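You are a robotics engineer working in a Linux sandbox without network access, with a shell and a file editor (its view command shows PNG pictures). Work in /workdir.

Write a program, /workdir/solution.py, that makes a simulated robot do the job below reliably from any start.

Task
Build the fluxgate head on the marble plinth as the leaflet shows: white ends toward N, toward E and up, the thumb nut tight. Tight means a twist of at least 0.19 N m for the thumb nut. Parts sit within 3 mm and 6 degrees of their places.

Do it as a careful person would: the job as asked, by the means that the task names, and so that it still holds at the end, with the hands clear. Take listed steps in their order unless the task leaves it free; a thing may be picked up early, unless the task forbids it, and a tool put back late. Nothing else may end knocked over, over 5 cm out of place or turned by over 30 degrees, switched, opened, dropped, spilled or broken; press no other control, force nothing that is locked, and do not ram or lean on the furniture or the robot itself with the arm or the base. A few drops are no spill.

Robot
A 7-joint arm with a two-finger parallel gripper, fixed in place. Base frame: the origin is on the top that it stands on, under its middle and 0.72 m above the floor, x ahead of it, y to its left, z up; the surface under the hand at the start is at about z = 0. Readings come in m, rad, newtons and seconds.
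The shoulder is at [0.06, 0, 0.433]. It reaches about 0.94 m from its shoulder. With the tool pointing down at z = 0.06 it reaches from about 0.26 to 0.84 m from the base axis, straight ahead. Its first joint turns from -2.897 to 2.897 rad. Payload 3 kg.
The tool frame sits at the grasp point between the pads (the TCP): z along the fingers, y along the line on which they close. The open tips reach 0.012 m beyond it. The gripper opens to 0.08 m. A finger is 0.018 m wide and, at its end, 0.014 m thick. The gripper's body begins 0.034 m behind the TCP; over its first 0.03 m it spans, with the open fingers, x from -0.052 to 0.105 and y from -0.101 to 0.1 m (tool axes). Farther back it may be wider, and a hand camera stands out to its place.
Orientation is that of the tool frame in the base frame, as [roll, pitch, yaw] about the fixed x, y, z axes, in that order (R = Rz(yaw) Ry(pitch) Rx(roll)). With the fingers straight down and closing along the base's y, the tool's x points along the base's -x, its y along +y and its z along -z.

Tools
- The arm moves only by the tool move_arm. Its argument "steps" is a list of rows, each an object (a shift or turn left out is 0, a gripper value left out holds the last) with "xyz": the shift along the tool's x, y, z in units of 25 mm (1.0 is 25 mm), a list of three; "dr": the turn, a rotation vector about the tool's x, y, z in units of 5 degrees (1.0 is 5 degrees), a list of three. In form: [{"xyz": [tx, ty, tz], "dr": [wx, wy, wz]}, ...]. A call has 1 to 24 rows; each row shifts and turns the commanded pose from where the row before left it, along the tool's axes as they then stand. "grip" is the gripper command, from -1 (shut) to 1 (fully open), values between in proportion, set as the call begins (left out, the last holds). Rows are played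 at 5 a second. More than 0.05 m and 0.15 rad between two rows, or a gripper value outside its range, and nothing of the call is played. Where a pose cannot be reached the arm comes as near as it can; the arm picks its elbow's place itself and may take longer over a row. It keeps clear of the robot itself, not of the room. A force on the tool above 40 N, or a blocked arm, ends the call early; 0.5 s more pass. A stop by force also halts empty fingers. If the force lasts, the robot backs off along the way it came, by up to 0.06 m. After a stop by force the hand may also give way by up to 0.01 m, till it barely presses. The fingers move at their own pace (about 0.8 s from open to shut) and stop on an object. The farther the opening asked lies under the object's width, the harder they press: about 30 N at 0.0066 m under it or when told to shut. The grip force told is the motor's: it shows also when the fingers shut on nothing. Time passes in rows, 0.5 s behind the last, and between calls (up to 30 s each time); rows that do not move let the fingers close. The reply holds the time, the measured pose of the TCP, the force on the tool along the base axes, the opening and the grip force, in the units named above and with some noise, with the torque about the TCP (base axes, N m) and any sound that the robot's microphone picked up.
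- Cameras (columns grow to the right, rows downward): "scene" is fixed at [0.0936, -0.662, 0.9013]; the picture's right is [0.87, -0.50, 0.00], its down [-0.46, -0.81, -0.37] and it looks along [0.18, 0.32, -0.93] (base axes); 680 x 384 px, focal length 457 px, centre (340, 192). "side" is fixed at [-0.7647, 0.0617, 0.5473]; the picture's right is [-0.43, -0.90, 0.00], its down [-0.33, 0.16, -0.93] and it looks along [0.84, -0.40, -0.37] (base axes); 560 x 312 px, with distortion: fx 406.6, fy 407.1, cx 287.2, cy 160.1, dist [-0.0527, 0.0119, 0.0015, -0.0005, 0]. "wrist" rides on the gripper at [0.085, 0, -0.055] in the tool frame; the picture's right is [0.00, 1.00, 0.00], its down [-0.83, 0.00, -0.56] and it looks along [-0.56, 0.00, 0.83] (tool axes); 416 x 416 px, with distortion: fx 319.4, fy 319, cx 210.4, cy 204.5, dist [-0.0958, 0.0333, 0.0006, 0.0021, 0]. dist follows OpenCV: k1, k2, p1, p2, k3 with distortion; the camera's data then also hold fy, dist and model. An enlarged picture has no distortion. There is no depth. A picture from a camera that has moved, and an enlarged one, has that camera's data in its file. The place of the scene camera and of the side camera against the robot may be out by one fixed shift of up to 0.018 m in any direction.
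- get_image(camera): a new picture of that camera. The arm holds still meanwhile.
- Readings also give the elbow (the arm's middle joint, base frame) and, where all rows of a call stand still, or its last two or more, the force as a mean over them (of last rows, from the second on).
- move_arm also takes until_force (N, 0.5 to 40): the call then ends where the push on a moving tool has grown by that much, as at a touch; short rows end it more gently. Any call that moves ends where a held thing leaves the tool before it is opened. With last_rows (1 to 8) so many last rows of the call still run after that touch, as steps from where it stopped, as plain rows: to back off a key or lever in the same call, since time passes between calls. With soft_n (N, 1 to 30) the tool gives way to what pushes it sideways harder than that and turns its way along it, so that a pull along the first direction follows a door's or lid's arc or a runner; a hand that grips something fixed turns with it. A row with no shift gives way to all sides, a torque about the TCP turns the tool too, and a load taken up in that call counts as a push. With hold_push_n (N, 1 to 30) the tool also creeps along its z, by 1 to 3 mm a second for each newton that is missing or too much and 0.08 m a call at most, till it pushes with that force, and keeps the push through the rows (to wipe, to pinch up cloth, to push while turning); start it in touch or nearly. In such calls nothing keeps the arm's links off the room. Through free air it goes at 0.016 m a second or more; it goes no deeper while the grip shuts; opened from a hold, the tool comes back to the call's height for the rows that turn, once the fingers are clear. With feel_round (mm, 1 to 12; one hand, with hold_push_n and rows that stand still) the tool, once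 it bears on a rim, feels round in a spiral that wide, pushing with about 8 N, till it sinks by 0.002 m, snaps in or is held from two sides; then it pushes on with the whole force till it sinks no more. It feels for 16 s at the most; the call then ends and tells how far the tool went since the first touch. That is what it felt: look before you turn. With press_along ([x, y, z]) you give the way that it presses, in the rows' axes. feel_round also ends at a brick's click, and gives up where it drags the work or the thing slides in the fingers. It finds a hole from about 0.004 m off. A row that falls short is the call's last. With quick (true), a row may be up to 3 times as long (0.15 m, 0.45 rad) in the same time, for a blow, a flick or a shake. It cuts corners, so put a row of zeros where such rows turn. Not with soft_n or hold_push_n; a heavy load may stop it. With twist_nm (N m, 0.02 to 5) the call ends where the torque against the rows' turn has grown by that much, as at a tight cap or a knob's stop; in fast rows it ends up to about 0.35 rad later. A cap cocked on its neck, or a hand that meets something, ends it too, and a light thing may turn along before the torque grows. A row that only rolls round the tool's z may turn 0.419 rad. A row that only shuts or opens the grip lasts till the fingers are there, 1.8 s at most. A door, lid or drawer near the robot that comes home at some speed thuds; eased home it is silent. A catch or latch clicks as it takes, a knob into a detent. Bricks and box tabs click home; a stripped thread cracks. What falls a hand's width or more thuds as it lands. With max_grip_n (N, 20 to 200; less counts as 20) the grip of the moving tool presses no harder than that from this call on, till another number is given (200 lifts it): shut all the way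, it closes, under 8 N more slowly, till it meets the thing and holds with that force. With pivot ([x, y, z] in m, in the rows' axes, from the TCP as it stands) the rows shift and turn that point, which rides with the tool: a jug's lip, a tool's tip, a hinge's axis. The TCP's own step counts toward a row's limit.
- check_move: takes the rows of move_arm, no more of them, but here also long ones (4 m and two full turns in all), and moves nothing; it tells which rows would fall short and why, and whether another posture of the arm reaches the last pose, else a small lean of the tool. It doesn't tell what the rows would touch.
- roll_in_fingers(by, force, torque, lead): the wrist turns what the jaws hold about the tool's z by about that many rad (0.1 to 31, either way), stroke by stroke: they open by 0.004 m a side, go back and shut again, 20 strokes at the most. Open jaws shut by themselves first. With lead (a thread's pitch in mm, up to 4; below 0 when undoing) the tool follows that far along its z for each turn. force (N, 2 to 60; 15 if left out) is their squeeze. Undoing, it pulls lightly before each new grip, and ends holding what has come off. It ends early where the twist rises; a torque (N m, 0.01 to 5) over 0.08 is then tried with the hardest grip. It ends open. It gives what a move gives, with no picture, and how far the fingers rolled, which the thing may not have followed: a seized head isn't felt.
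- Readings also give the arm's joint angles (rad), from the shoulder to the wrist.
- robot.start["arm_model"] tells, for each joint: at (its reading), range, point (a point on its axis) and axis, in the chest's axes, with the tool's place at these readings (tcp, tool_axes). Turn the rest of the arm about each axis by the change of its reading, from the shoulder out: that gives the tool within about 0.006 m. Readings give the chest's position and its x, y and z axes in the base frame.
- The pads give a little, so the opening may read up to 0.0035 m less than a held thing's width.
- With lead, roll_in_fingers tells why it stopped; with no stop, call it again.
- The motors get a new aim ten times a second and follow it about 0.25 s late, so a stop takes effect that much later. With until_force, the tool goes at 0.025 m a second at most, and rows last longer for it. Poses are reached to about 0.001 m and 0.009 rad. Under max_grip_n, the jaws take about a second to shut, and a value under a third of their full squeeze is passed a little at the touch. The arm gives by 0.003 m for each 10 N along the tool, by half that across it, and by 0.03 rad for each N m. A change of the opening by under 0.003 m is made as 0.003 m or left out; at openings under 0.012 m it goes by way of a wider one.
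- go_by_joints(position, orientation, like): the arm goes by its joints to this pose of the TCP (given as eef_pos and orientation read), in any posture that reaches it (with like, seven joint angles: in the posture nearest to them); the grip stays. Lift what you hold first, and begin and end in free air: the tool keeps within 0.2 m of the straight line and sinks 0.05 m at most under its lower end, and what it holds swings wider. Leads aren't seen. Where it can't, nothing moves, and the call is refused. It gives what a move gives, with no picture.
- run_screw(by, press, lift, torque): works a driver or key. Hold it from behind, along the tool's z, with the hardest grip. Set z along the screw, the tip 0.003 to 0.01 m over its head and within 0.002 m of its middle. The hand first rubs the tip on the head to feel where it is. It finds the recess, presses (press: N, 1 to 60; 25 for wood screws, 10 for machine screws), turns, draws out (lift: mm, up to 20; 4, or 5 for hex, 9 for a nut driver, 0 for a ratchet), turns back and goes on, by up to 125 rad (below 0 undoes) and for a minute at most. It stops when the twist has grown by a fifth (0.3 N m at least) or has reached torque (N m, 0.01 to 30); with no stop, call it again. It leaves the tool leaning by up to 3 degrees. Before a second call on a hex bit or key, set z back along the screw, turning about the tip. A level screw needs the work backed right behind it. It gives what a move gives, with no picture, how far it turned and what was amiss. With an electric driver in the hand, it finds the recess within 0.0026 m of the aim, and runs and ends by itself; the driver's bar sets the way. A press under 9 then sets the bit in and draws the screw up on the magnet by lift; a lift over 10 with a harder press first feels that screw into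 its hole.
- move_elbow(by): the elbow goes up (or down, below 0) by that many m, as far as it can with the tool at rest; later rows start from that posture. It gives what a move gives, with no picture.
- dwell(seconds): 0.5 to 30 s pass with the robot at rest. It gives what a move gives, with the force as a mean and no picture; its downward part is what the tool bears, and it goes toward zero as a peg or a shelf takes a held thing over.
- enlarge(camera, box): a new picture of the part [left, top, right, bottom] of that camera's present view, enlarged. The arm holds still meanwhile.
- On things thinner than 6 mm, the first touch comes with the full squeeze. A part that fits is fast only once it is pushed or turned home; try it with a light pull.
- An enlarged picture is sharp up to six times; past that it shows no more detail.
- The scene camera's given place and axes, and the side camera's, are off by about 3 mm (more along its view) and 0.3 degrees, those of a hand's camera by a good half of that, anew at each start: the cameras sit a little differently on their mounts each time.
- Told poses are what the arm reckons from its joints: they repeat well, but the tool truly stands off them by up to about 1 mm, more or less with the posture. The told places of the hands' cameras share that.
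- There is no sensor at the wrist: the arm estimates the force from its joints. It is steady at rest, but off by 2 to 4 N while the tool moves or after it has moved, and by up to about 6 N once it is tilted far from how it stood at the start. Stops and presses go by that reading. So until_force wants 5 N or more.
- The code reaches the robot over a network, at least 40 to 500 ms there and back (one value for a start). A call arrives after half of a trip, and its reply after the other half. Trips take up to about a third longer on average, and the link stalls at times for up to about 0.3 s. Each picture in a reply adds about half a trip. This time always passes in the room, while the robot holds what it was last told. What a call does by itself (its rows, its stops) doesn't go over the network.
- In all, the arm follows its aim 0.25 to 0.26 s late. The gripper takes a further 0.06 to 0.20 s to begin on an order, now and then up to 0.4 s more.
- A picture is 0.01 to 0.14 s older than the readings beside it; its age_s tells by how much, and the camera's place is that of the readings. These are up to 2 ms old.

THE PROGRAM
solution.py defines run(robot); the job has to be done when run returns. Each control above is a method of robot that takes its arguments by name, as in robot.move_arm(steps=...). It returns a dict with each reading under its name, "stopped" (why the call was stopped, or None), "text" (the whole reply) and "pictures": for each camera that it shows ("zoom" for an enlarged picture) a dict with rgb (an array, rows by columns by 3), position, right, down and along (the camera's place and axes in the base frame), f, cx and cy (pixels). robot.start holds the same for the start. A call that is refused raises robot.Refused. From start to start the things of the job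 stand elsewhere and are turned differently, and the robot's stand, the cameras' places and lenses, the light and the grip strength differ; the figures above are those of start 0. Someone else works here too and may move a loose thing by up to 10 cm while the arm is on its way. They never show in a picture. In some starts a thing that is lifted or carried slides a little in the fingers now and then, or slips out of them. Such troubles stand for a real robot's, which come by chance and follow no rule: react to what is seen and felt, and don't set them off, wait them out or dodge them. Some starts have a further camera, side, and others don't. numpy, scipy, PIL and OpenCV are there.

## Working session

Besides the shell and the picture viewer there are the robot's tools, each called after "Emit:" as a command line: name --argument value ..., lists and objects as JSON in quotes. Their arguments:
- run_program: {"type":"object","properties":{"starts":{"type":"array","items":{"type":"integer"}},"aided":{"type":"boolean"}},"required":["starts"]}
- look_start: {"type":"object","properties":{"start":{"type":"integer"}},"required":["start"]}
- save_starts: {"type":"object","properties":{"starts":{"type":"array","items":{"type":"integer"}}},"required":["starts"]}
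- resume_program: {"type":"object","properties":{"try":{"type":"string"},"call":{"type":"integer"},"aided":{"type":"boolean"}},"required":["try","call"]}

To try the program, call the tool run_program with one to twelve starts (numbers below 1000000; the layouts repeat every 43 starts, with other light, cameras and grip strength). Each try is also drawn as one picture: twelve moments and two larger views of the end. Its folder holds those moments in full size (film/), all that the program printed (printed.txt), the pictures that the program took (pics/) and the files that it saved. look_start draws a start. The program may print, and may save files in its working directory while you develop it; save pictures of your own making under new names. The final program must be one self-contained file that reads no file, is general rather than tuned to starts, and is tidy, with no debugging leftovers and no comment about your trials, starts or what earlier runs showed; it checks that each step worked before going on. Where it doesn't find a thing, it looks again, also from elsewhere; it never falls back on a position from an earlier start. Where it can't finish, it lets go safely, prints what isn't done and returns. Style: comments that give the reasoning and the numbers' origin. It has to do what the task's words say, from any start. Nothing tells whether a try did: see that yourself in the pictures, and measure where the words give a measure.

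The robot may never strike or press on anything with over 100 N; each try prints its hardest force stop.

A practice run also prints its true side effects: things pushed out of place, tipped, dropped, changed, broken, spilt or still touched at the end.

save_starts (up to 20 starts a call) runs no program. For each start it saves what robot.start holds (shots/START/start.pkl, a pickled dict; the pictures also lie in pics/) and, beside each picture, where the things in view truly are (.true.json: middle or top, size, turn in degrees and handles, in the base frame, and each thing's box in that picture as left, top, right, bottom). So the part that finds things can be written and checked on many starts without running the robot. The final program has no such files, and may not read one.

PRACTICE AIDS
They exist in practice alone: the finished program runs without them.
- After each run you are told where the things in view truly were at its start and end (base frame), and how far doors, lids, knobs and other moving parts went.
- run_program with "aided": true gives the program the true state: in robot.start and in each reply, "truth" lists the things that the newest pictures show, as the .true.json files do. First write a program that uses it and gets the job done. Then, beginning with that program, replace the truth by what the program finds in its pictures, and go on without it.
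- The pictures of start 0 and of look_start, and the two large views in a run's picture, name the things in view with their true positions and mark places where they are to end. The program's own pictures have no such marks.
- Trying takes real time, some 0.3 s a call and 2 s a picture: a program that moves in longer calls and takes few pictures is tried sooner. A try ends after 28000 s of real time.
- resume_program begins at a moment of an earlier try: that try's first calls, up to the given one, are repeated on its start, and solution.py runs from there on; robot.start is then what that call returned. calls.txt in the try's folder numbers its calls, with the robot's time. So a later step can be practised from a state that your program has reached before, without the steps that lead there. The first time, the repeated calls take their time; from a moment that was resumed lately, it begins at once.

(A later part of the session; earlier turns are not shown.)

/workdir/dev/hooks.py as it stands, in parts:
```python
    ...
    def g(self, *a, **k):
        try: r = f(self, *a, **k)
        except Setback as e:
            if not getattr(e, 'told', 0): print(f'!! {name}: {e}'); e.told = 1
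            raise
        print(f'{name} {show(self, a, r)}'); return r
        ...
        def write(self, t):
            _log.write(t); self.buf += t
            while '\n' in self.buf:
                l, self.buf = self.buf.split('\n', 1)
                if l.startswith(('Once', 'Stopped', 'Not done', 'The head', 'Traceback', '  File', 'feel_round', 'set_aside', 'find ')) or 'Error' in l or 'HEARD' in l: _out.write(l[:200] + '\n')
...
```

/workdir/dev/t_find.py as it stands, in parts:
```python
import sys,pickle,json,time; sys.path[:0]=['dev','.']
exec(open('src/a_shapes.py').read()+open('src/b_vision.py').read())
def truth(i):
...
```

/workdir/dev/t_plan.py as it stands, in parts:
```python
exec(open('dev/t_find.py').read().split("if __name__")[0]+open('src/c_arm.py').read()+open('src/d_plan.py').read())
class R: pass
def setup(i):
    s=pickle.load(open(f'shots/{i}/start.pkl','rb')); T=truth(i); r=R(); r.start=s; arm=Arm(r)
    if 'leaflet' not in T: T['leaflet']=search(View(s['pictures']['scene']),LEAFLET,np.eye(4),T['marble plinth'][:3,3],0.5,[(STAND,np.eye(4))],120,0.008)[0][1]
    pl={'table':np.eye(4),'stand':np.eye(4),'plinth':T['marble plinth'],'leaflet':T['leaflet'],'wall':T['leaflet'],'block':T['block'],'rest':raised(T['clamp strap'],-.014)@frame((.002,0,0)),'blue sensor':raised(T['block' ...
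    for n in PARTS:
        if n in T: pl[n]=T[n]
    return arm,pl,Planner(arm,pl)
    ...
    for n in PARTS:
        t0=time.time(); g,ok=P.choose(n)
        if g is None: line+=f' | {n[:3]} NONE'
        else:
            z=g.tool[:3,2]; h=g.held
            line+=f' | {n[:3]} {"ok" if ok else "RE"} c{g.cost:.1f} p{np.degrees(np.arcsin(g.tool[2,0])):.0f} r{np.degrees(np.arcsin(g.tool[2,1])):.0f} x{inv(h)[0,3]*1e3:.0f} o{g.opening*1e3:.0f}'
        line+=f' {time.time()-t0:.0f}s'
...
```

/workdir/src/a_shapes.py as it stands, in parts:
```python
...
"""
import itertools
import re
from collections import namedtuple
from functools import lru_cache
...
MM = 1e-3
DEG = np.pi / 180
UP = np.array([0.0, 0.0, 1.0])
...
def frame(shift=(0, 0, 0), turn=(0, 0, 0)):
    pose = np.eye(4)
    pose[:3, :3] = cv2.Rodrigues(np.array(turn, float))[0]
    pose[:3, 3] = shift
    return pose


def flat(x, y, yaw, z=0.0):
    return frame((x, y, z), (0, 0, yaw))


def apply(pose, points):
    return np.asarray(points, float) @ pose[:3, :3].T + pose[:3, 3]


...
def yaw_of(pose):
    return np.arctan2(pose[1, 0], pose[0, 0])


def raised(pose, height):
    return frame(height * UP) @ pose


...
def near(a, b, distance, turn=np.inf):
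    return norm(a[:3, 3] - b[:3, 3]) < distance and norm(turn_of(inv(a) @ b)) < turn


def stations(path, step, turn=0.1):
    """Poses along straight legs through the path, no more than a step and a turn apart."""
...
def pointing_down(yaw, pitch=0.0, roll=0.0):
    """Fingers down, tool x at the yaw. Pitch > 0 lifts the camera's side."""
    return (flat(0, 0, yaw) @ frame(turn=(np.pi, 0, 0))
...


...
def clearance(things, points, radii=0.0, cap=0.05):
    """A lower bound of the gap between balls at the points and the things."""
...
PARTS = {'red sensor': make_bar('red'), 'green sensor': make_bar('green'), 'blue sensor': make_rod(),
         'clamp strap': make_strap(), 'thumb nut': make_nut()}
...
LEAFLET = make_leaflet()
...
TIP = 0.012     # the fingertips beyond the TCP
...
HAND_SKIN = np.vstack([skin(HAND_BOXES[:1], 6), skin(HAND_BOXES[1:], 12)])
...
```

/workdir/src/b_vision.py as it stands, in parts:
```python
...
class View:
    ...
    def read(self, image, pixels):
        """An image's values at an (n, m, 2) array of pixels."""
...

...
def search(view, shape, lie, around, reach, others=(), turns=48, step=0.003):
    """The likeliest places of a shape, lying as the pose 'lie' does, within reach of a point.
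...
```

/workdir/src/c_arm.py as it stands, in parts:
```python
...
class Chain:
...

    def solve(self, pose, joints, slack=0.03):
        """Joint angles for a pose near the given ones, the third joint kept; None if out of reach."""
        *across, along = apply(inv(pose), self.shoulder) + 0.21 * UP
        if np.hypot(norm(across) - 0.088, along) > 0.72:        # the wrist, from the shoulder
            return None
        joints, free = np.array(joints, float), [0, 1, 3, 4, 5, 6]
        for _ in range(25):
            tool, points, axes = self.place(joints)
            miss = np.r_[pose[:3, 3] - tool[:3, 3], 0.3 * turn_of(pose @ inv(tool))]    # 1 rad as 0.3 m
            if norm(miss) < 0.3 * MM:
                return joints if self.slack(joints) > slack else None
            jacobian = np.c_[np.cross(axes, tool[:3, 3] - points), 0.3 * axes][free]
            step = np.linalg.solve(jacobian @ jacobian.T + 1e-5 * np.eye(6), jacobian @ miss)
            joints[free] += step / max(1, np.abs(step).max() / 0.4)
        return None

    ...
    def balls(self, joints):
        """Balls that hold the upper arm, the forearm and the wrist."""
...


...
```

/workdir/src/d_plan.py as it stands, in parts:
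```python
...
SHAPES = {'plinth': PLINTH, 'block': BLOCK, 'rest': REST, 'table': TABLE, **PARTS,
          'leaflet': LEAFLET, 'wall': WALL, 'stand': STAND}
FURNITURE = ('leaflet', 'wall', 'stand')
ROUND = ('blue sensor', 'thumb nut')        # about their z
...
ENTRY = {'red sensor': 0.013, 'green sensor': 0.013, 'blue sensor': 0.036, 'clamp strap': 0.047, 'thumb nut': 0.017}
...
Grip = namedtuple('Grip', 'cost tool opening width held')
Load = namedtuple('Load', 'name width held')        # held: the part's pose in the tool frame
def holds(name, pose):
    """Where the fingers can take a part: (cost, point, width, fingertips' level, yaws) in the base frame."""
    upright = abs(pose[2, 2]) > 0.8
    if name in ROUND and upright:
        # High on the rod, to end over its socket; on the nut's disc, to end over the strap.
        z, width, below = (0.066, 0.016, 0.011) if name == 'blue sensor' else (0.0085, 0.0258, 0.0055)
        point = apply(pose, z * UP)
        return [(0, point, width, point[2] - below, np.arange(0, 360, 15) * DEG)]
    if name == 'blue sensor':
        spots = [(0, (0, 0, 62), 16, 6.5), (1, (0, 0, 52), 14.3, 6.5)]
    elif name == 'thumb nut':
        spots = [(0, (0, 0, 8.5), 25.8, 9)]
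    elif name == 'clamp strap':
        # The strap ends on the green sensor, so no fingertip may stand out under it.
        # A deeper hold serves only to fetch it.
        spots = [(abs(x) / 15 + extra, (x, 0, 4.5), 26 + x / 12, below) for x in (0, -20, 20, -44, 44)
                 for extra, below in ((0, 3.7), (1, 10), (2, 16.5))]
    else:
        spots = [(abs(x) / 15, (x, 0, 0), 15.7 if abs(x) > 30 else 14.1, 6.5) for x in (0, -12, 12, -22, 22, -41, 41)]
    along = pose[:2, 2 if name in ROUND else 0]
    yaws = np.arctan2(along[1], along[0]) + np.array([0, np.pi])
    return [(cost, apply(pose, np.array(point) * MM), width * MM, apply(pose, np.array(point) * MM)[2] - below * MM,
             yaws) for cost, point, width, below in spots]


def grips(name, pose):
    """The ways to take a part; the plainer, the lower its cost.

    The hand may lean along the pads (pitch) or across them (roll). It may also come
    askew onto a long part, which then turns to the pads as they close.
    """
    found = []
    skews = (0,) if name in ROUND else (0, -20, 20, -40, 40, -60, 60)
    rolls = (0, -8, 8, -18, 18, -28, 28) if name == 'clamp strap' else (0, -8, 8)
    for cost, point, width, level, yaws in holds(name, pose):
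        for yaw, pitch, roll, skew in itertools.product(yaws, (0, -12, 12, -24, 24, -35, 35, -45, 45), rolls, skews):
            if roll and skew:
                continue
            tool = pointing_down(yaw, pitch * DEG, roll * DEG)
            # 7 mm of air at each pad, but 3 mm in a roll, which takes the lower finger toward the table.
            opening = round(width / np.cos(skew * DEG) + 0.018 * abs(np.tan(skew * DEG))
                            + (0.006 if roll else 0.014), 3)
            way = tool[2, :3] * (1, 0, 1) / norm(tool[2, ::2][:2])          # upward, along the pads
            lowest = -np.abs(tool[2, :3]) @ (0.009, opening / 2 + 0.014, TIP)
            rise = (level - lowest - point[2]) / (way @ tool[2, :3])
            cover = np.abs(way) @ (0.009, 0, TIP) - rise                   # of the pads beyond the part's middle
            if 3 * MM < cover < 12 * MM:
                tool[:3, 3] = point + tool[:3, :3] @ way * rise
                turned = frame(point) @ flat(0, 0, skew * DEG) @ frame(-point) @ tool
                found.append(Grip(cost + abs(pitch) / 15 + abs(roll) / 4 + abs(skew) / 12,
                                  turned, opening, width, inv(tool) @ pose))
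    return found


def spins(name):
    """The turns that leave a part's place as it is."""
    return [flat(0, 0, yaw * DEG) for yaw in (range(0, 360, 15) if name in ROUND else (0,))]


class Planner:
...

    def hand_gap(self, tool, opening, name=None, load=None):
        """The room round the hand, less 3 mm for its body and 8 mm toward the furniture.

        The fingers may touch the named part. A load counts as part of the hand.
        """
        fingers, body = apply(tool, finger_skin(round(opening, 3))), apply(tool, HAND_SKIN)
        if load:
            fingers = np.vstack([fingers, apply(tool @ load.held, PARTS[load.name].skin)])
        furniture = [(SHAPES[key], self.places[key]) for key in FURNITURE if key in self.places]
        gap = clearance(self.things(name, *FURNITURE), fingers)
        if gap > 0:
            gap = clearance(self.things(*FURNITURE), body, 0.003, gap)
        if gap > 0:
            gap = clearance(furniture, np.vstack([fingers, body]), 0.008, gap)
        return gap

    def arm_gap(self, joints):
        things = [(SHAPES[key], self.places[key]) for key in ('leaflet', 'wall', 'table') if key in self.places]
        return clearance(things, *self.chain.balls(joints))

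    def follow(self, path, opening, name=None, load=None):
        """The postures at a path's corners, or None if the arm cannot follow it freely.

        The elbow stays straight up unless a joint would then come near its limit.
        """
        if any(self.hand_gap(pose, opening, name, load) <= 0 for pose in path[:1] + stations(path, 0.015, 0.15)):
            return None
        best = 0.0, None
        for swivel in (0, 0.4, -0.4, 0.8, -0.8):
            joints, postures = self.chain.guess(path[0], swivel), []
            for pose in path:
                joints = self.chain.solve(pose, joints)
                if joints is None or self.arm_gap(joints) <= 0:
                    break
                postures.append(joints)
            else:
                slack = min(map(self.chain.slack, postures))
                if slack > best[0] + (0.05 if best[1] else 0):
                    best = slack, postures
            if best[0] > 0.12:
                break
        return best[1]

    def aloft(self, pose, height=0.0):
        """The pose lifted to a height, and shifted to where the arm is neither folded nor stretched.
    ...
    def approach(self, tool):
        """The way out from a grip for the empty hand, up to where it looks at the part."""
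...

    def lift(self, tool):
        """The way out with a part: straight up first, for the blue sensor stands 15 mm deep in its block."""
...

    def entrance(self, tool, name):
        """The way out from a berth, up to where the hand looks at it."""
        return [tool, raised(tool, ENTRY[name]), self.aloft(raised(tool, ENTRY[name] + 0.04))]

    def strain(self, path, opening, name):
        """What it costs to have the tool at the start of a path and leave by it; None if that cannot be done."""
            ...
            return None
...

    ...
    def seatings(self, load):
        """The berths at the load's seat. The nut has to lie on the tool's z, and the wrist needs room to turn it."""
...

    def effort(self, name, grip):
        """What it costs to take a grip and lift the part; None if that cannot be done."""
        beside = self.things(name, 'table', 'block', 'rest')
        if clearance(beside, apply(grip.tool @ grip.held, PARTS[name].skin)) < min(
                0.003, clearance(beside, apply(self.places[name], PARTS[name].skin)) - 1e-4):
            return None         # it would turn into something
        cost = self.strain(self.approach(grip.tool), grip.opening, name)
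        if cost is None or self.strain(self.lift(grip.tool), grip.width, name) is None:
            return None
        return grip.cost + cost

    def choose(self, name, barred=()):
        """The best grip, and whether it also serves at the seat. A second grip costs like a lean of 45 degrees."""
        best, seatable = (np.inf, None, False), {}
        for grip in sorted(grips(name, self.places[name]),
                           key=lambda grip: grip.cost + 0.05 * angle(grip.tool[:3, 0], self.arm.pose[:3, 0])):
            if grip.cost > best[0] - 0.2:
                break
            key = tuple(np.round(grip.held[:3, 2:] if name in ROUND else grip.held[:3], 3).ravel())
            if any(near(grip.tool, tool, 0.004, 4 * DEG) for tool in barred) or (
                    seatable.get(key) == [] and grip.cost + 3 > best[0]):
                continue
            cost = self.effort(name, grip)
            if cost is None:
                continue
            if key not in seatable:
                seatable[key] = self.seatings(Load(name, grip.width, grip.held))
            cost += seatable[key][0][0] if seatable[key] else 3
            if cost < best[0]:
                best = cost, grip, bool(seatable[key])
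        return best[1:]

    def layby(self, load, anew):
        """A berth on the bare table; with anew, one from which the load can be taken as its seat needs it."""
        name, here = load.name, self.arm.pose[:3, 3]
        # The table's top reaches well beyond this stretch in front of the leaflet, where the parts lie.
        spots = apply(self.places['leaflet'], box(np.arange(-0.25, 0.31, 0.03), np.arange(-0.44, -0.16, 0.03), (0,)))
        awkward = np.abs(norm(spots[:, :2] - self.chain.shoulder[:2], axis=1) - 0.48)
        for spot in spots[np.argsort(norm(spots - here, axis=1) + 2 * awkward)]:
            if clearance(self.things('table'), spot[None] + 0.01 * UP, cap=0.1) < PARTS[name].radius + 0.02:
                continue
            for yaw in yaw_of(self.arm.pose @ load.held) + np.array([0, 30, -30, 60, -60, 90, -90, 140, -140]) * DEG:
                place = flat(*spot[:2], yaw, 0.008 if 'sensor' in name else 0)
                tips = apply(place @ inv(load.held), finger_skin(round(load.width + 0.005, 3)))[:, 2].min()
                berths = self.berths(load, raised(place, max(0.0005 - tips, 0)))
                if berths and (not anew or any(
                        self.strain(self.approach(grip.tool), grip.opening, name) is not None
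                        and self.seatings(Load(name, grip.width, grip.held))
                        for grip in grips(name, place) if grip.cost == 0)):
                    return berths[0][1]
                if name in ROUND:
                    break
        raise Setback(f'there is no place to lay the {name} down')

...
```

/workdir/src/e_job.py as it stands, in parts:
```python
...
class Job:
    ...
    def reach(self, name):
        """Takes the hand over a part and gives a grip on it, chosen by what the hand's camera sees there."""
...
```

View /workdir/pics/v.png

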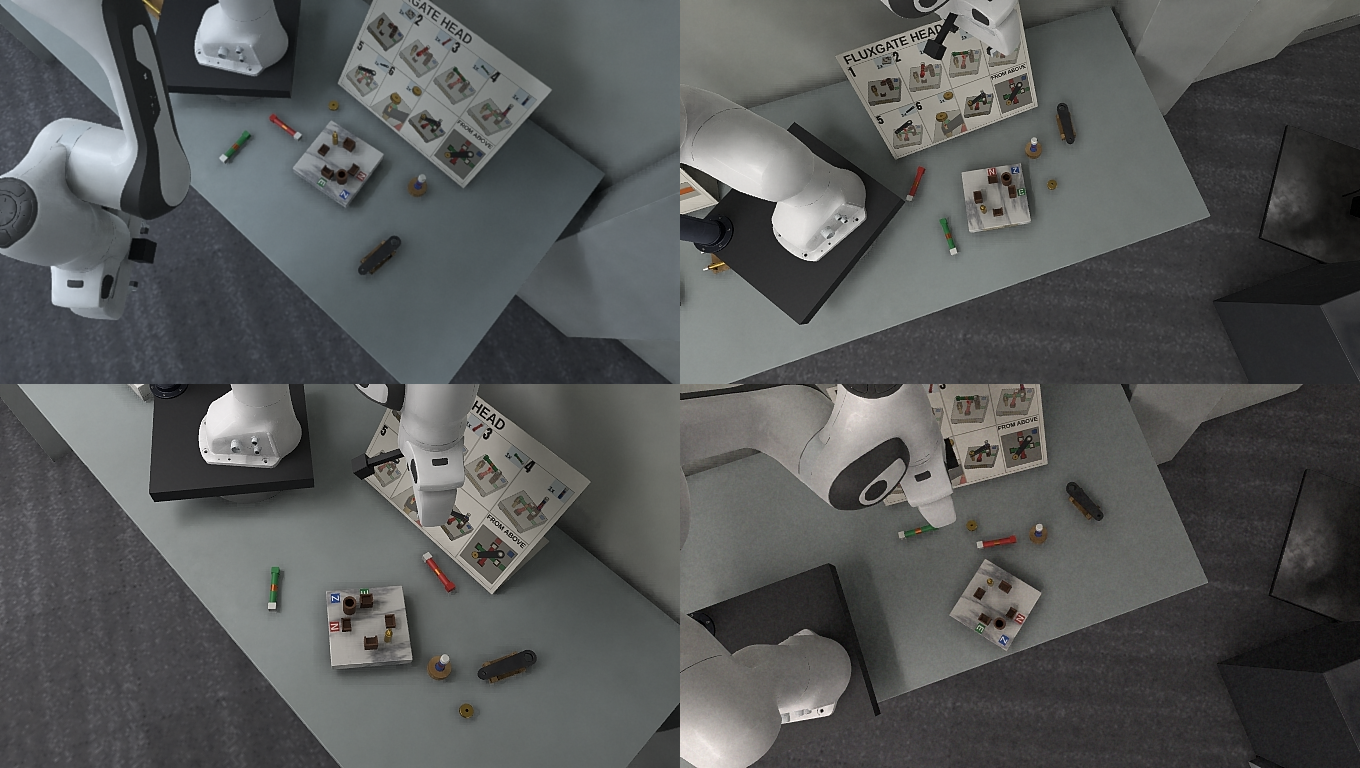

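```bash
cd /workdir && sed -n 1,52p runs/019_start13/trace.txt | cut -c1-175; tail -20 runs/019_start13/printed.txt | cut -c1-250
```

```text
   fit#1 plinth share 0.82 [229.2, -452.2, -0.0] yaw 87.8 tilt 0.0 d [-0.5, 0.6, -0.0]
swing dq 0.07 q [-2.5, -0.2, -0.1, 2.6, -0.0, 0.8, 0.0] t=5.0 [-302.3, -212.8, 339.7] yaw 30.3 tilt 0.3 F=[2.2, -0.9, 0.0] w=0.08 
   fit#2 plinth share 0.86 [229.2, -452.2, -0.0] yaw 87.8 tilt 0.0 d [-0.5, 0.6, -0.0]
swing dq 0.03 q [-1.2, 0.2, 0.0, 2.6, -0.0, 0.3, 0.0] t=12.6 [214.5, -410.7, 185.5] yaw 110.5 tilt 0.0 F=[0.5, -1.0, 0.1] w=0.08 
   fit#3 plinth share 0.26 [225.6, -448.0, -0.2] yaw 84.6 tilt 0.0 d [-3.6, 4.1, -0.2]
   fit#4 plinth share 0.90 [221.5, -445.2, -0.7] yaw 88.3 tilt 0.0 d [-0.2, 1.1, -0.7]
swing dq 0.03 q [-1.1, 0.3, -0.0, 2.4, 0.0, 0.4, 1.8] t=18.3 [264.6, -438.7, 184.6] yaw 9.9 tilt 0.1 F=[0.0, 0.2, 1.0] w=0.08 
swing dq 0.01 q [-1.3, 0.3, 0.0, 2.4, 0.0, 0.4, -1.8] t=26.0 [182.9, -467.0, 184.6] yaw -150.3 tilt 0.3 F=[2.3, -1.3, -0.2] w=0.08 
   fit#5 plinth share 0.87 [223.4, -444.0, -0.0] yaw 88.4 tilt 0.0 d [1.9, 1.2, -0.0] mount [ 1.75 -0.84 -1.31] [-0.2   0.11  0.03]
   fit#6 leaflet share 0.67 [456.5, -164.9, 0.5] yaw -53.6 tilt 0.0 d [-1.7, 2.9, 0.5]
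candidates red sensor 1.00@[390, -335, 8] 0.62@[401, -368, 8]
candidates green sensor 1.00@[43, -332, 8]
candidates blue sensor 0.96@[351, -541, 5] 0.49@[311, -577, 8] 0.49@[375, -617, 5]
candidates clamp strap 0.97@[478, -552, 14] 0.95@[482, -548, 0] 0.83@[709, -301, 14]
candidates thumb nut 1.00@[387, -625, 0] 0.66@[459, -571, 0]
survey ===   real 44s
choose red sensor cost 4.9 direct True [385.4, -323.7, 15.1] yaw 75.0 tilt 12.0 x 12 o 0.048
swing dq 0.04 q [-0.8, 0.4, -0.0, 2.4, 0.4, 0.5, 0.7] t=36.3 [381.4, -338.6, 160.4] yaw 75.0 tilt 12.2 F=[-0.8, -0.3, -0.3] w=0.08 
swing dq 0.01 q [-0.8, 0.6, 0.0, 2.3, 0.5, 0.4, 0.6] t=37.6 [381.2, -338.3, 88.6] yaw 75.1 tilt 12.0 F=[0.8, -0.7, 0.5] w=0.08 
candidates red sensor 1.00@[392, -333, 8] 0.67@[407, -365, 8]
   fit#7 red sensor share 0.90 [390.7, -333.0, 7.8] yaw 115.7 tilt 0.0 d [0.2, 1.6, -0.2]
choose red sensor cost 5.0 direct True [390.7, -333.0, 13.3] yaw -124.3 tilt 0.0 x -0 o 0.073
play err [0.2, 0.2, -0.1] t=43.3 [381.5, -338.4, 159.9] yaw 75.1 tilt 11.9 F=[2.5, 0.4, -0.9] w=0.08 
swing dq 0.02 q [-0.8, 0.3, 0.0, 2.5, -0.0, 0.3, -1.7] t=47.6 [390.9, -332.9, 160.2] yaw -124.4 tilt 0.2 F=[1.1, 0.3, 0.8] w=0.08 
swing dq 0.03 q [-0.8, 0.5, 0.0, 2.4, -0.0, 0.2, -1.7] t=48.9 [391.1, -333.2, 88.3] yaw -124.4 tilt 0.2 F=[1.2, 0.3, 1.2] w=0.08 
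candidates red sensor 1.00@[389, -334, 8] 0.54@[398, -369, 8]
   fit#8 red sensor share 0.87 [391.1, -333.7, 7.7] yaw 115.7 tilt 0.0 d [0.4, -0.7, -0.2]
choose red sensor cost 5.0 direct True [391.1, -333.7, 13.2] yaw -124.3 tilt 0.0 x 0 o 0.073
can_follow True
open_to 0.073 f=0.0 t=55.4 [390.8, -333.0, 88.2] yaw -124.4 tilt 0.2 F=[1.1, 0.2, 1.0] w=0.0731 
play err [0.1, -0.1, 0.3] t=56.6 [391.2, -333.8, 39.5] yaw -124.5 tilt 0.3 F=[0.9, -0.6, -0.6] w=0.0731 
candidates red sensor 0.81@[386, -333, 8] 0.62@[398, -368, 8]
   fit#9 red sensor share 0.84 [390.8, -333.7, 7.7] yaw 115.6 tilt 0.0 d [-0.3, -0.0, 0.0]
play err [0.5, 0.2, -0.2] t=59.4 [391.3, -333.5, 35.0] yaw -124.4 tilt 0.3 F=[0.9, -1.1, 1.7] w=0.0731 
play err [-0.2, -0.7, -0.1] t=61.7 [390.6, -334.4, 13.1] yaw -124.0 tilt 0.3 F=[1.9, -0.4, 1.5] w=0.0731 
open_to 0.000 f=34.2 t=64.1 [389.8, -333.7, 12.9] yaw -124.0 tilt 0.3 F=[3.0, 0.5, 0.4] w=0.013 
play err [0.5, -0.3, -0.2] t=66.3 [391.3, -334.0, 88.0] yaw -124.5 tilt 0.2 F=[1.3, -0.8, -1.7] w=0.013 
   fit#10 red sensor share 0.69 [392.4, -333.0, 83.7] yaw 55.4 tilt 1.3 d [0.7, 1.0, 0.6]
   fit#11 red sensor share 0.69 [392.6, -332.8, 83.5] yaw 55.4 tilt 1.3 d [-2.8, -4.1, 3.4]
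sight_load held [-1.8, -0.04, 4.62] x [-1.0, -0.002, -0.02] z [0.02, 0.005, -1.0]
pick === red sensor  real 103s
play err [-0.6, 0.3, 0.3] t=69.8 [390.8, -334.2, 160.3] yaw -124.5 tilt 0.2 F=[1.8, 0.4, -1.7] w=0.013 
swing dq 0.02 q [-1.2, 0.3, -0.0, 2.5, 0.1, 0.3, 1.9] t=75.8 [224.9, -444.2, 159.6] yaw -1.2 tilt 1.3 F=[0.5, 2.5, -0.8] w=0.013 
swing dq 0.03 q [-1.2, 0.5, -0.0, 2.4, 0.1, 0.2, 1.9] t=77.1 [225.6, -444.1, 110.0] yaw -1.6 tilt 1.3 F=[0.4, 0.2, 2.1] w=0.013 
   fit#12 red sensor share 0.81 [223.3, -443.9, 105.2] yaw 178.3 tilt 0.2 d [-0.2, 0.5, 0.3]
sight_load held [-1.98, -0.55, 4.35] x [-1.0, -0.001, -0.024] z [0.024, 0.007, -1.0]
   fit#13 plinth share 0.73 [223.5, -443.6, -0.5] yaw 88.4 tilt 0.0 d [0.1, 0.4, -0.5]
play err [0.0, 0.7, 0.6] t=80.8 [225.4, -443.5, 73.7] yaw -1.7 tilt 1.3 F=[2.1, 1.3, 2.2] w=0.013 
   fit#14 red sensor share 0.76 [223.9, -443.5, 68.8] yaw 178.4 tilt 0.1 d [0.2, -0.5, -0.1]
   fit#15 red sensor share 0.37 [228.8, -443.5, 71.4] yaw 178.2 tilt 3.5 d [-6.7, -0.3, -3.7]
sight_load held [-1.72, -0.04, 4.44] x [-1.0, -0.0, -0.021] z [0.021, 0.005, -1.0]
   fit#16 plinth share 0.83 [223.9, -443.8, -0.2] yaw 88.5 tilt 0.0 d [0.4, -0.2, -0.2]
Once more: the green sensor has moved.
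find === green sensor  real 192s
The head is built and the thumb nut is tight.
real 895s
```

```bash
cd /workdir && cat > dev/t_gap.py <<'E'
"""least gap to the true leaflet over a run's logged poses: python dev/t_gap.py RUN START"""
exec(open('dev/t_plan.py').read().split("if __name__=='__main__':\n  for i in map")[0])
import re
arm,pl,P=setup(int(sys.argv[2])); print('true',pl['leaflet'][:2,3],yaw_of(pl['leaflet'])/DEG)
out=[]
for l in open(f'runs/{sys.argv[1]}/trace.txt'):
    if 'leaflet share' in l: print(l.strip())
    m=re.search(r' q (\[.*?\]) t=([\d.]+)',l)
    if m:
        q=np.array(eval(m[1])); out.append((clearance([(LEAFLET,pl['leaflet'])],*arm.chain.balls(q),cap=.2),'arm',m[2]))
    m=re.search(r't=([\d.]+) (\[.*?\]) yaw (\S+) tilt (\S+)',l)
    if m and float(m[4])<3:
        T=frame(np.array(eval(m[2]))*MM)@pointing_down(float(m[3])*DEG)
        out.append((clearance([(LEAFLET,pl['leaflet'])],apply(T,HAND_SKIN),cap=.2),'hand',m[1]))
for o in sorted(out)[:8]: print(round(o[0]*1e3),o[1:])
E
python dev/t_gap.py 019_start13 13; grep -n "choose\|find" runs/019_start13/trace.txt | cut -c1-150
```

```text
true [ 0.45  -0.168] -55.0
fit#6 leaflet share 0.67 [456.5, -164.9, 0.5] yaw -53.6 tilt 0.0 d [-1.7, 2.9, 0.5]
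15 ('hand', '61.7')
16 ('hand', '64.1')
25 ('hand', '59.4')
27 ('hand', '56.6')
49 ('hand', '48.9')
49 ('hand', '55.4')
49 ('hand', '66.3')
66 ('hand', '234.6')
17:choose red sensor cost 4.9 direct True [385.4, -323.7, 15.1] yaw 75.0 tilt 12.0 x 12 o 0.048
22:choose red sensor cost 5.0 direct True [390.7, -333.0, 13.3] yaw -124.3 tilt 0.0 x -0 o 0.073
28:choose red sensor cost 5.0 direct True [391.1, -333.7, 13.2] yaw -124.3 tilt 0.0 x 0 o 0.073
63:choose green sensor cost 0.0 direct True [43.0, -332.2, 13.5] yaw 82.5 tilt 0.0 x -0 o 0.028
70:choose green sensor cost 0.0 direct True [40.2, -332.9, 13.2] yaw 82.4 tilt 0.0 x 0 o 0.028
85:choose green sensor cost 0.0 direct True [-9.9, -272.7, 13.5] yaw 80.0 tilt 0.0 x 0 o 0.028
91:find === green sensor  real 192s
92:choose green sensor cost 0.0 direct True [-13.5, -273.2, 13.2] yaw 82.3 tilt 0.0 x 0 o 0.028
97:choose green sensor cost 0.0 direct True [-13.4, -273.4, 13.2] yaw 82.4 tilt 0.0 x 0 o 0.028
131:choose blue sensor cost 0.0 direct True [351.4, -541.0, 72.0] yaw -90.0 tilt 0.0 x 0 o 0.03
137:choose blue sensor cost 0.0 direct True [352.0, -539.1, 72.0] yaw -90.0 tilt 0.0 x 0 o 0.03
170:choose clamp strap cost 0.0 direct True [477.6, -551.6, 26.8] yaw -168.0 tilt 0.0 x -0 o 0.04
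175:choose clamp strap cost 0.0 direct True [480.0, -550.8, 26.8] yaw -167.0 tilt 0.0 x 0 o 0.04
207:choose thumb nut cost 0.0 direct True [386.6, -625.4, 15.0] yaw -45.0 tilt 0.0 x 0 o 0.04
212:choose thumb nut cost 0.0 direct True [388.2, -625.2, 15.1] yaw -45.0 tilt 0.0 x -0 o 0.04
```

View /workdir/runs/019_start13/film.png

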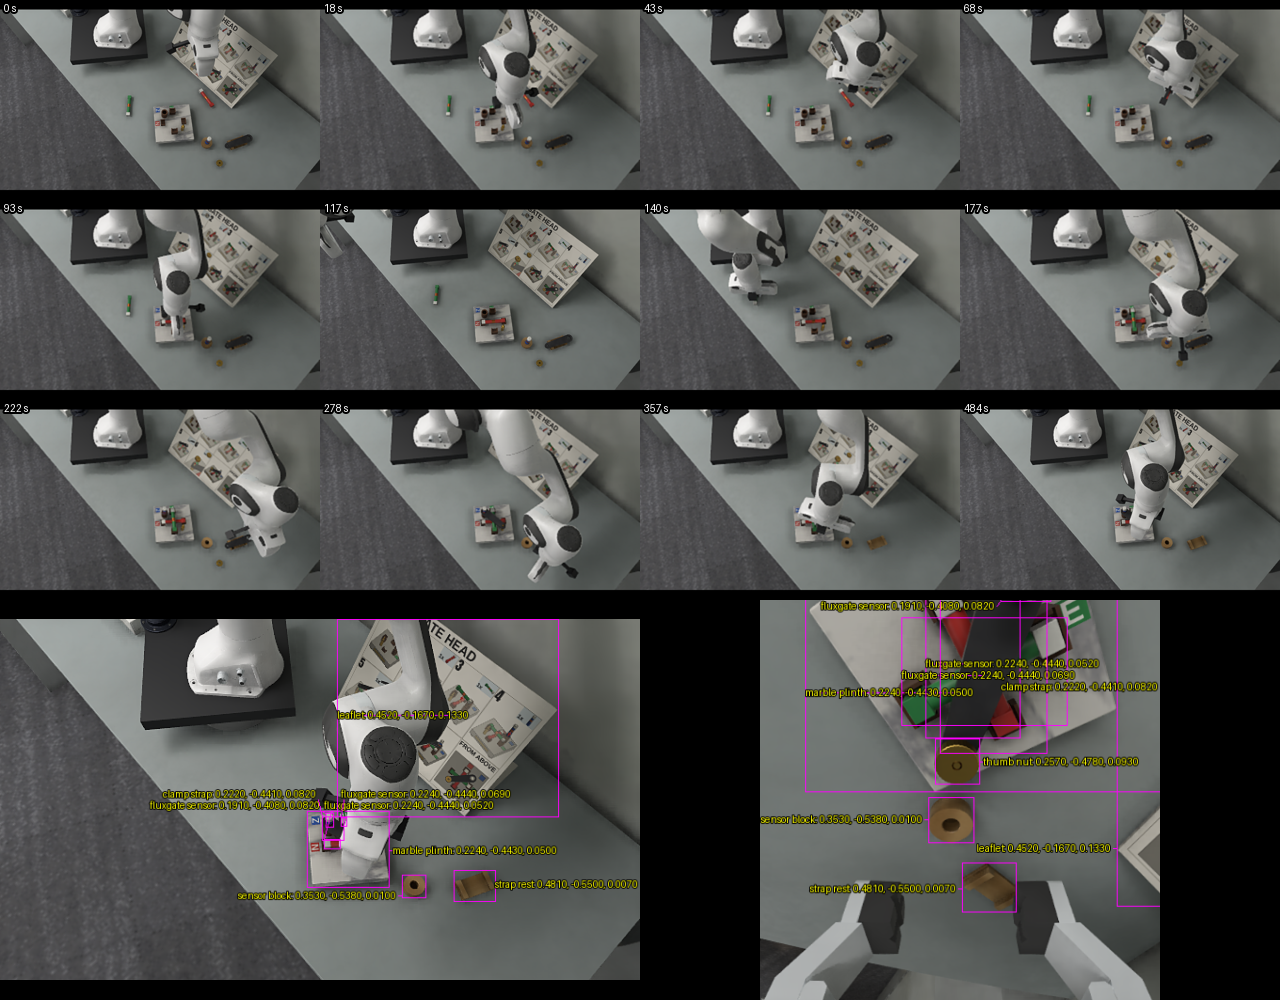

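```bash
cd /workdir && ls runs/019_start13/pics | grep scene; python - <<'E'
import cv2,glob,numpy as np
fs=sorted(glob.glob('runs/019_start13/film/*.png')); print([f.split('/')[-1] for f in fs]); 
ims=[cv2.imread(f,0).astype(np.float32) for f in fs]; print(ims[0].shape)
h,w=ims[0].shape; k=w/680
x0,x1,y0,y1=[int(v*k) for v in (505,575,75,150)]
for f,im in zip(fs,ims):
    print(f.split('/')[-1],np.round(cv2.phaseCorrelate(ims[0][y0:y1,x0:x1],im[y0:y1,x0:x1])[0],2))
fs=sorted(glob.glob('runs/019_start13/pics/*scene*.png'))
ims=[cv2.imread(f,0).astype(np.float32) for f in fs]
for f,im in zip(fs,ims):
    print(f.split('/')[-1],np.round(cv2.phaseCorrelate(ims[0][75:150,505:575],im[75:150,505:575])[0],2))
E
```

```text
000_scene.json
000_scene.png
004_scene.json
004_scene.png
084_scene.json
084_scene.png
['00_0s.png', '01_18s.png', '02_43s.png', '03_68s.png', '04_93s.png', '05_117s.png', '06_140s.png', '07_177s.png', '08_222s.png', '09_278s.png', '10_357s.png', '11_484s.png']
(400, 640)
00_0s.png [0. 0.]
01_18s.png [ 0.02 -0.01]
02_43s.png [ 0.11 -0.21]
03_68s.png [ 1.1  -0.68]
04_93s.png [ 1.1  -0.67]
05_117s.png [ 0.96 -0.7 ]
06_140s.png [ 1.05 -0.57]
07_177s.png [ 0.75 -0.61]
08_222s.png [ 1.21 -0.7 ]
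09_278s.png [ 0.85 -0.68]
10_357s.png [ 1.07 -0.58]
11_484s.png [ 0.99 -0.73]
000_scene.png [0.  0.5]
004_scene.png [-0.03  0.59]
084_scene.png [ 1.08 -0.27]
```

```bash
cd /workdir && python - <<'E'
import glob,re,numpy as np
for f in sorted(glob.glob('runs/01[89]*/trace.txt')):
    seq=[];out=[];name=None
    for l in open(f):
        if l.startswith('choose'): 
            if seq: out.append((name,seq))
            seq=[];name=l.split()[1]
        if l.startswith('sight_load'):
            m=re.findall(r'\[.*?\]',l); seq.append([np.array(eval(x)) for x in m])
    if seq: out.append((name,seq))
    print(f.split('/')[1],' '.join(f"{n[:3]}:{max(np.linalg.norm(s[0]-q[0][0]) for s in q):.1f}/{max(np.degrees(np.linalg.norm(s[2 if n in ('blue','thumb') else 1]-q[0][2 if n in ('blue','thumb') else 1])) for s in q):.1f}" for n,q in out[:7]))
E
for r in runs/01[89]*; do echo $r $(grep -h "leaflet share" $r/trace.txt | cut -c1-80); done; python - <<'E'
import sys; sys.argv=['x']
exec(open('/workdir/dev/t_find.py').read().split("if __name__")[0])
for i in (1,11,5,8,0,12,13,14,2,3,4,7):
    T=truth(i).get('leaflet'); print(i,None if T is None else (T[:2,3],round(yaw_of(T)/DEG,1)))
E
```

```text
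018_start1 red:0.4/0.3 gre:0.5/0.1 blu:1.1/0.6 cla:0.6/1.2 thu:1.0/0.4
018_start11 red:2.7/0.7 gre:2.0/1.6 blu:0.4/0.2 cla:1.0/0.8 thu:0.7/1.1
018_start5 red:0.4/0.3 gre:0.4/1.0 blu:0.4/0.5 cla:0.4/0.4 thu:0.9/0.3
018_start8 red:0.8/0.3 gre:0.3/3.3 blu:0.3/0.3 cla:0.4/0.3 thu:0.4/0.3
019_start0 red:0.8/0.3 gre:0.5/0.3 blu:0.3/0.1 cla:0.2/0.1 thu:0.0/0.0 thu:1.0/0.5
019_start12 red:0.5/0.9 gre:0.6/0.6 blu:0.1/0.2 blu:0.9/0.2 blu:0.7/0.2 blu:0.7/0.2 blu:1.5/0.6
019_start13 red:0.6/0.2 gre:0.4/0.2 blu:0.6/0.4 cla:1.2/1.4 thu:0.6/1.2
019_start14 red:0.5/0.2 gre:0.4/0.1 blu:0.5/0.3 cla:0.4/0.1 thu:0.8/0.3
019_start2 red:1.4/0.7 gre:1.1/0.1 blu:0.9/0.6 cla:1.0/1.2 thu:0.7/0.3
019_start3 red:0.3/0.2 gre:0.8/0.2 blu:0.5/0.2
019_start4 red:0.0/0.0 red:0.5/0.3 gre:0.6/0.6 blu:0.3/0.1 cla:0.2/0.1 thu:0.5/0.5
019_start7 red:1.9/1.7 gre:0.4/0.2 blu:0.4/0.3 cla:0.4/0.1 thu:0.0/0.0 thu:0.6/0.1
runs/018_start1 fit#6 leaflet share 0.51 [653.3, 468.8, 0.1] yaw 2.2 tilt 0.0 d [-6.7, 0.3, 0
runs/018_start11 fit#6 leaflet share 0.78 [519.4, 379.1, 0.5] yaw 0.6 tilt 0.0 d [-2.2, -1.0,
runs/018_start5 fit#6 leaflet share 0.54 [26.1, 638.6, 0.5] yaw 35.3 tilt 0.0 d [-6.5, 1.4, 0
runs/018_start8 fit#6 leaflet share 0.71 [-16.5, 536.1, 0.7] yaw 67.1 tilt 0.0 d [-2.0, -9.6,
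runs/019_start0 fit#6 leaflet share 0.73 [501.8, -233.4, 0.9] yaw -64.3 tilt 0.0 d [-7.7, 4.0
runs/019_start12 fit#5 leaflet share 0.71 [183.4, 551.6, 1.1] yaw 34.2 tilt 0.0 d [0.1, -1.0,
runs/019_start13 fit#6 leaflet share 0.67 [456.5, -164.9, 0.5] yaw -53.6 tilt 0.0 d [-1.7, 2.9
runs/019_start14 fit#6 leaflet share 0.78 [227.4, 625.0, 0.8] yaw 40.2 tilt 0.0 d [-1.5, -5.5,
runs/019_start2 fit#5 leaflet share 0.71 [380.2, -110.7, 0.6] yaw -43.3 tilt 0.0 d [-0.1, 1.9
runs/019_start3 fit#6 leaflet share 0.65 [773.9, 347.8, 0.2] yaw -9.5 tilt 0.0 d [-7.4, -1.0,
runs/019_start4 fit#6 leaflet share 0.61 [478.3, -3.0, 0.5] yaw -35.0 tilt 0.0 d [-0.8, 8.4,
runs/019_start7 fit#6 leaflet share 0.51 [411.8, 30.9, 0.7] yaw -14.7 tilt 0.0 d [3.8, -0.1,
1 (array([0.651, 0.465]), np.float64(3.0))
11 (array([0.522, 0.373]), np.float64(1.0))
5 None
8 (array([-0.012,  0.536]), np.float64(68.0))
0 None
12 (array([0.185, 0.549]), np.float64(34.0))
13 (array([ 0.45 , -0.168]), np.float64(-55.0))
14 None
2 (array([ 0.376, -0.114]), np.float64(-44.0))
3 None
4 None
7 None
```

```bash
cd /workdir && cp -r src /tmp/src_019 && python - <<'E'
import re
p='src/d_plan.py'; s=open(p).read()
a=s.index('def grips(name, pose):'); b=s.index('def spins(name):')
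s=s[:a]+'''def both_ways(*degrees):
    return np.unique([degrees, np.negative(degrees)]) * DEG


def grips(name, pose, heading=0.0):
    """The ways to take a part, the plainest first, and of equals the one nearest to a heading.

    The hand may lean along the pads (pitch) or across them (roll). It may also come
    askew onto a long part, which then turns to the pads as they close.
    """
    leans = list(itertools.product(both_ways(0, 6, 12, 24, 35, 45),
                                   both_ways(0, 8, 18, 28) if name == 'clamp strap' else both_ways(0, 8),
                                   both_ways(0) if name in ROUND else both_ways(0, 10, 20, 30, 45, 60)))
    ways = [(cost + (abs(pitch) / 15 + abs(roll) / 4 + abs(skew) / 10) / DEG, yaw, pitch, roll, skew, *hold)
            for cost, yaws, *hold in holds(name, pose) for yaw in yaws for pitch, roll, skew in leans]
    for cost, yaw, pitch, roll, skew, point, width, level in sorted(
            ways, key=lambda way: way[0] - 0.07 * math.cos(way[1] - heading)):
        tool = pointing_down(yaw, pitch, roll)
        # 7 mm of air at each pad, but 3 mm in a roll, which takes the lower finger toward the table.
        opening = round(width / np.cos(skew) + 0.018 * abs(np.tan(skew)) + (0.006 if roll else 0.014), 3)
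        way = tool[2, :3] * (1, 0, 1) / norm(tool[2, 0:3:2])            # upward, along the pads
        lowest = -np.abs(tool[2, :3]) @ (0.009, opening / 2 + 0.014, TIP)
        rise = (level - lowest - point[2]) / (way @ tool[2, :3])
        cover = np.abs(way) @ (0.009, 0, TIP) - rise                    # of the pads beyond the part's middle
        if 3 * MM < cover < 12 * MM and opening <= 0.08:
            tool[:3, 3] = point + tool[:3, :3] @ way * rise
            turned = frame(point) @ flat(0, 0, skew) @ frame(-point) @ tool
            yield Grip(cost, turned, opening, width, inv(tool) @ pose)


'''+s[b:]
s=s.replace('''    """Where the fingers can take a part: (cost, point, width, fingertips' level, yaws) in the base frame."""''','''    """Where the fingers can take a part: (cost, yaws, point, width, fingertips' level) in the base frame."""''')
s=s.replace("return [(0, point, width, point[2] - below, np.arange(0, 360, 15) * DEG)]","return [(0, np.arange(0, 360, 15) * DEG, point, width, point[2] - below)]")
s=s.replace('''    return [(cost, apply(pose, np.array(point) * MM), width * MM, apply(pose, np.array(point) * MM)[2] - below * MM,
             yaws) for cost, point, width, below in spots]''','''    points = apply(pose, np.array([spot[1] for spot in spots]) * MM)
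    return [(cost, yaws, point, width * MM, point[2] - below * MM)
            for (cost, _, width, below), point in zip(spots, points)]''')
s=s.replace("FURNITURE = ('leaflet', 'wall', 'stand')","FURNITURE = ('leaflet', 'wall')")
s=s.replace('''        furniture = [(SHAPES[key], self.places[key]) for key in FURNITURE if key in self.places]
        gap = clearance(self.things(name, *FURNITURE), fingers)
        if gap > 0:
            gap = clearance(self.things(*FURNITURE), body, 0.003, gap)
        if gap > 0:
            gap = clearance(furniture, np.vstack([fingers, body]), 0.008, gap)
        return gap

    def arm_gap(self, joints):
        things = [(SHAPES[key], self.places[key]) for key in ('leaflet', 'wall', 'table') if key in self.places]
        return clearance(things, *self.chain.balls(joints))
''','''        gap = clearance(self.things(*FURNITURE), body, 0.003)
        if gap > 0:
            gap = clearance(self.only(*FURNITURE), np.vstack([fingers, body]), 0.008, gap)
        if gap > 0:
            gap = clearance(self.things(name, *FURNITURE), fingers, 0, gap)
        return gap

    def arm_gap(self, joints):
        return clearance(self.only('table', *FURNITURE), *self.chain.balls(joints))
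''')
s=s.replace('''    def hand_gap(self''','''    def only(self, *names):
        return [(SHAPES[name], pose) for name, pose in self.places.items() if name in names]

    def hand_gap(self''')
s=s.replace('''        if any(self.hand_gap(pose, opening, name, load) <= 0 for pose in path[:1] + stations(path, 0.015, 0.15)):
            return None
''','''        if (not self.chain.spans(path[0]) or self.hand_gap(path[0], opening, name, load) <= 0
                or any(self.hand_gap(pose, opening, name, load) <= 0 for pose in stations(path, 0.015, 0.15))):
            return None
''')
s=s.replace("self.aloft(raised(tool, ENTRY[name] + 0.04))","self.aloft(raised(tool, ENTRY[name] + 0.05))")
a=s.index('    def effort(self'); b=s.index('    def layby(self')
s=s[:a]+'''    def effort(self, name, grip):
        """What it costs to take a grip and lift the part; None if that cannot be done."""
        def room(pose):
            points = apply(pose, PARTS[name].skin)
            return min(clearance(self.things(name, 'table', 'block', 'rest'), points),
                       clearance(self.only(*FURNITURE), points, 0.008))

        cost = self.strain(self.approach(grip.tool), grip.opening, name)
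        if cost is None or room(grip.tool @ grip.held) < min(0.003, room(self.places[name]) - 1e-4):
            return None         # out of reach, or the part would turn into something
        if self.strain(self.lift(grip.tool), grip.width, name) is None:
            return None
        gap = clearance(self.things(name, 'table'), apply(grip.tool, HAND_SKIN))
        return grip.cost + cost + max(0.0, 2 - gap / 0.01)      # under 20 mm of room count against it

    def choose(self, name, barred=()):
        """The best grip, or None. Having to lay the part down and grip it anew costs like a lean of 45 degrees."""
        best, seatable = (np.inf, None), {}
        for grip in grips(name, self.places[name], yaw_of(self.arm.pose)):
            if grip.cost > best[0] - 0.2:
                break
            key = tuple(np.round(grip.held[:3, 2:] if name in ROUND else grip.held[:3], 3).ravel())
            if any(near(grip.tool, tool, 0.004, 4 * DEG) for tool in barred) or (
                    seatable.get(key) == [] and grip.cost + 3 > best[0]):
                continue
            cost = self.effort(name, grip)
            if cost is None or cost > best[0]:
                continue
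            if key not in seatable:
                seatable[key] = self.seatings(Load(name, grip.width, grip.held))
            cost += seatable[key][0][0] if seatable[key] else 3
            if cost < best[0]:
                best = cost, grip
        return best[1]

'''+s[b:]
open(p,'w').write(s)
p='src/c_arm.py'; s=open(p).read()
s=s.replace('''    def solve(self, pose, joints, slack=0.03):
        """Joint angles for a pose near the given ones, the third joint kept; None if out of reach."""
        *across, along = apply(inv(pose), self.shoulder) + 0.21 * UP
        if np.hypot(norm(across) - 0.088, along) > 0.72:        # the wrist, from the shoulder
            return None
''','''    def spans(self, pose):
        """Whether the arm is long enough: 0.72 m to the wrist, which is 0.21 m behind the TCP and 0.088 m aside."""
        *across, along = apply(inv(pose), self.shoulder) + 0.21 * UP
        return np.hypot(norm(across) - 0.088, along) < 0.72

    def solve(self, pose, joints, slack=0.03):
        """Joint angles for a pose near the given ones, the third joint kept; None if out of reach."""
        if not self.spans(pose):
            return None
''')
open(p,'w').write(s)
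p='src/a_shapes.py'; s=open(p).read()
s=s.replace("import itertools\n","import itertools\nimport math\n")
open(p,'w').write(s)
p='dev/t_plan.py'; s=open(p).read()
s=s.replace("g,ok=P.choose(n)","g=P.choose(n); ok=g and P.seatings(Load(n,g.width,g.held))")
s=s.replace("o{g.opening*1e3:.0f}'","k{((yaw_of(g.tool@h)-yaw_of(pl[n]))/DEG+180)%360-180:.0f} g{clearance(P.things(n,\"table\"),apply(g.tool,HAND_SKIN))*1e3:.0f}'")
s=s.replace("        if g is None: line","        if g is not None and g.cost==0 and ok: pass\n        elif g is None: line")
open(p,'w').write(s)
E
export OMP_NUM_THREADS=1; (python dev/t_plan.py 0 1 2 3 4 5 6 7 8 9 > /tmp/a.txt 2>&1 & python dev/t_plan.py 10 11 12 13 14 15 16 17 18 19 > /tmp/b.txt 2>&1; wait); cat /tmp/a.txt /tmp/b.txt
```

```text
 0 | red ok c0.4 p6 r0 x0 k0 g20 1s 0s 1s 0s 6s
 1 | red ok c2.0 p0 r0 x-0 k20 g7 3s | gre ok c2.0 p0 r0 x0 k-20 g6 4s 1s 3s 4s
 2 | red ok c4.6 p-24 r0 x0 k-30 g8 6s 1s 1s 0s | thu RE c0.8 p-12 r0 x0 k0 g19 1s
 3 0s | gre ok c0.4 p6 r0 x0 k0 g50 1s 1s | cla ok c9.8 p35 r0 x44 k45 g20 4s 4s
 4 | red ok c1.4 p-6 r0 x-0 k-10 g9 10s | gre ok c0.4 p-6 r0 x0 k0 g13 3s 3s 0s 10s
 5 1s 0s 1s | cla ok c2.3 p35 r0 x-0 k0 g23 0s 7s
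 6 | red ok c0.4 p6 r0 x0 k0 g6 4s | gre ok c0.4 p6 r0 x0 k0 g27 3s 2s 0s 7s
 7 | red ok c0.4 p6 r0 x0 k0 g6 6s 0s 1s 0s | thu RE c0.4 p-6 r0 x0 k0 g20 4s
 8 1s | gre ok c0.8 p12 r0 x0 k0 g48 1s 1s 0s 4s
 9 | red RE c2.7 p0 r0 x41 k0 g5 4s | gre ok c0.8 p0 r0 x12 k0 g20 3s 1s 0s | thu RE c0.8 p12 r0 x-0 k0 g16 1s
10 | red RE c2.6 p-24 r0 x0 k-10 g9 6s | gre ok c1.0 p0 r0 x-0 k-10 g8 8s 2s 0s 5s
11 2s | gre ok c0.4 p6 r0 x0 k0 g50 1s 1s | cla ok c0.4 p-6 r0 x-0 k0 g42 0s 4s
12 | red ok c0.4 p6 r0 x-0 k0 g10 2s 1s 1s 0s | thu RE c0.8 p-12 r0 x-0 k0 g32 1s
13 | red ok c8.4 p-24 r0 x-12 k60 g10 7s 1s 1s | cla ok c0.4 p6 r0 x-0 k0 g45 1s 4s
14 0s | gre ok c0.4 p6 r0 x-0 k0 g17 1s 1s 0s 5s
15 | red ok c0.4 p6 r0 x-0 k0 g4 1s | gre ok c2.4 p6 r8 x0 k0 g21 1s 1s 0s 4s
16 0s | gre ok c2.0 p0 r8 x0 k0 g23 7s 2s 0s 4s
17 | red ok c0.4 p6 r0 x0 k0 g33 2s | gre ok c2.0 p0 r8 x-0 k0 g11 6s 2s 1s 7s
18 4s 2s 1s 0s 9s
19 0s 0s 1s 0s 4s
```

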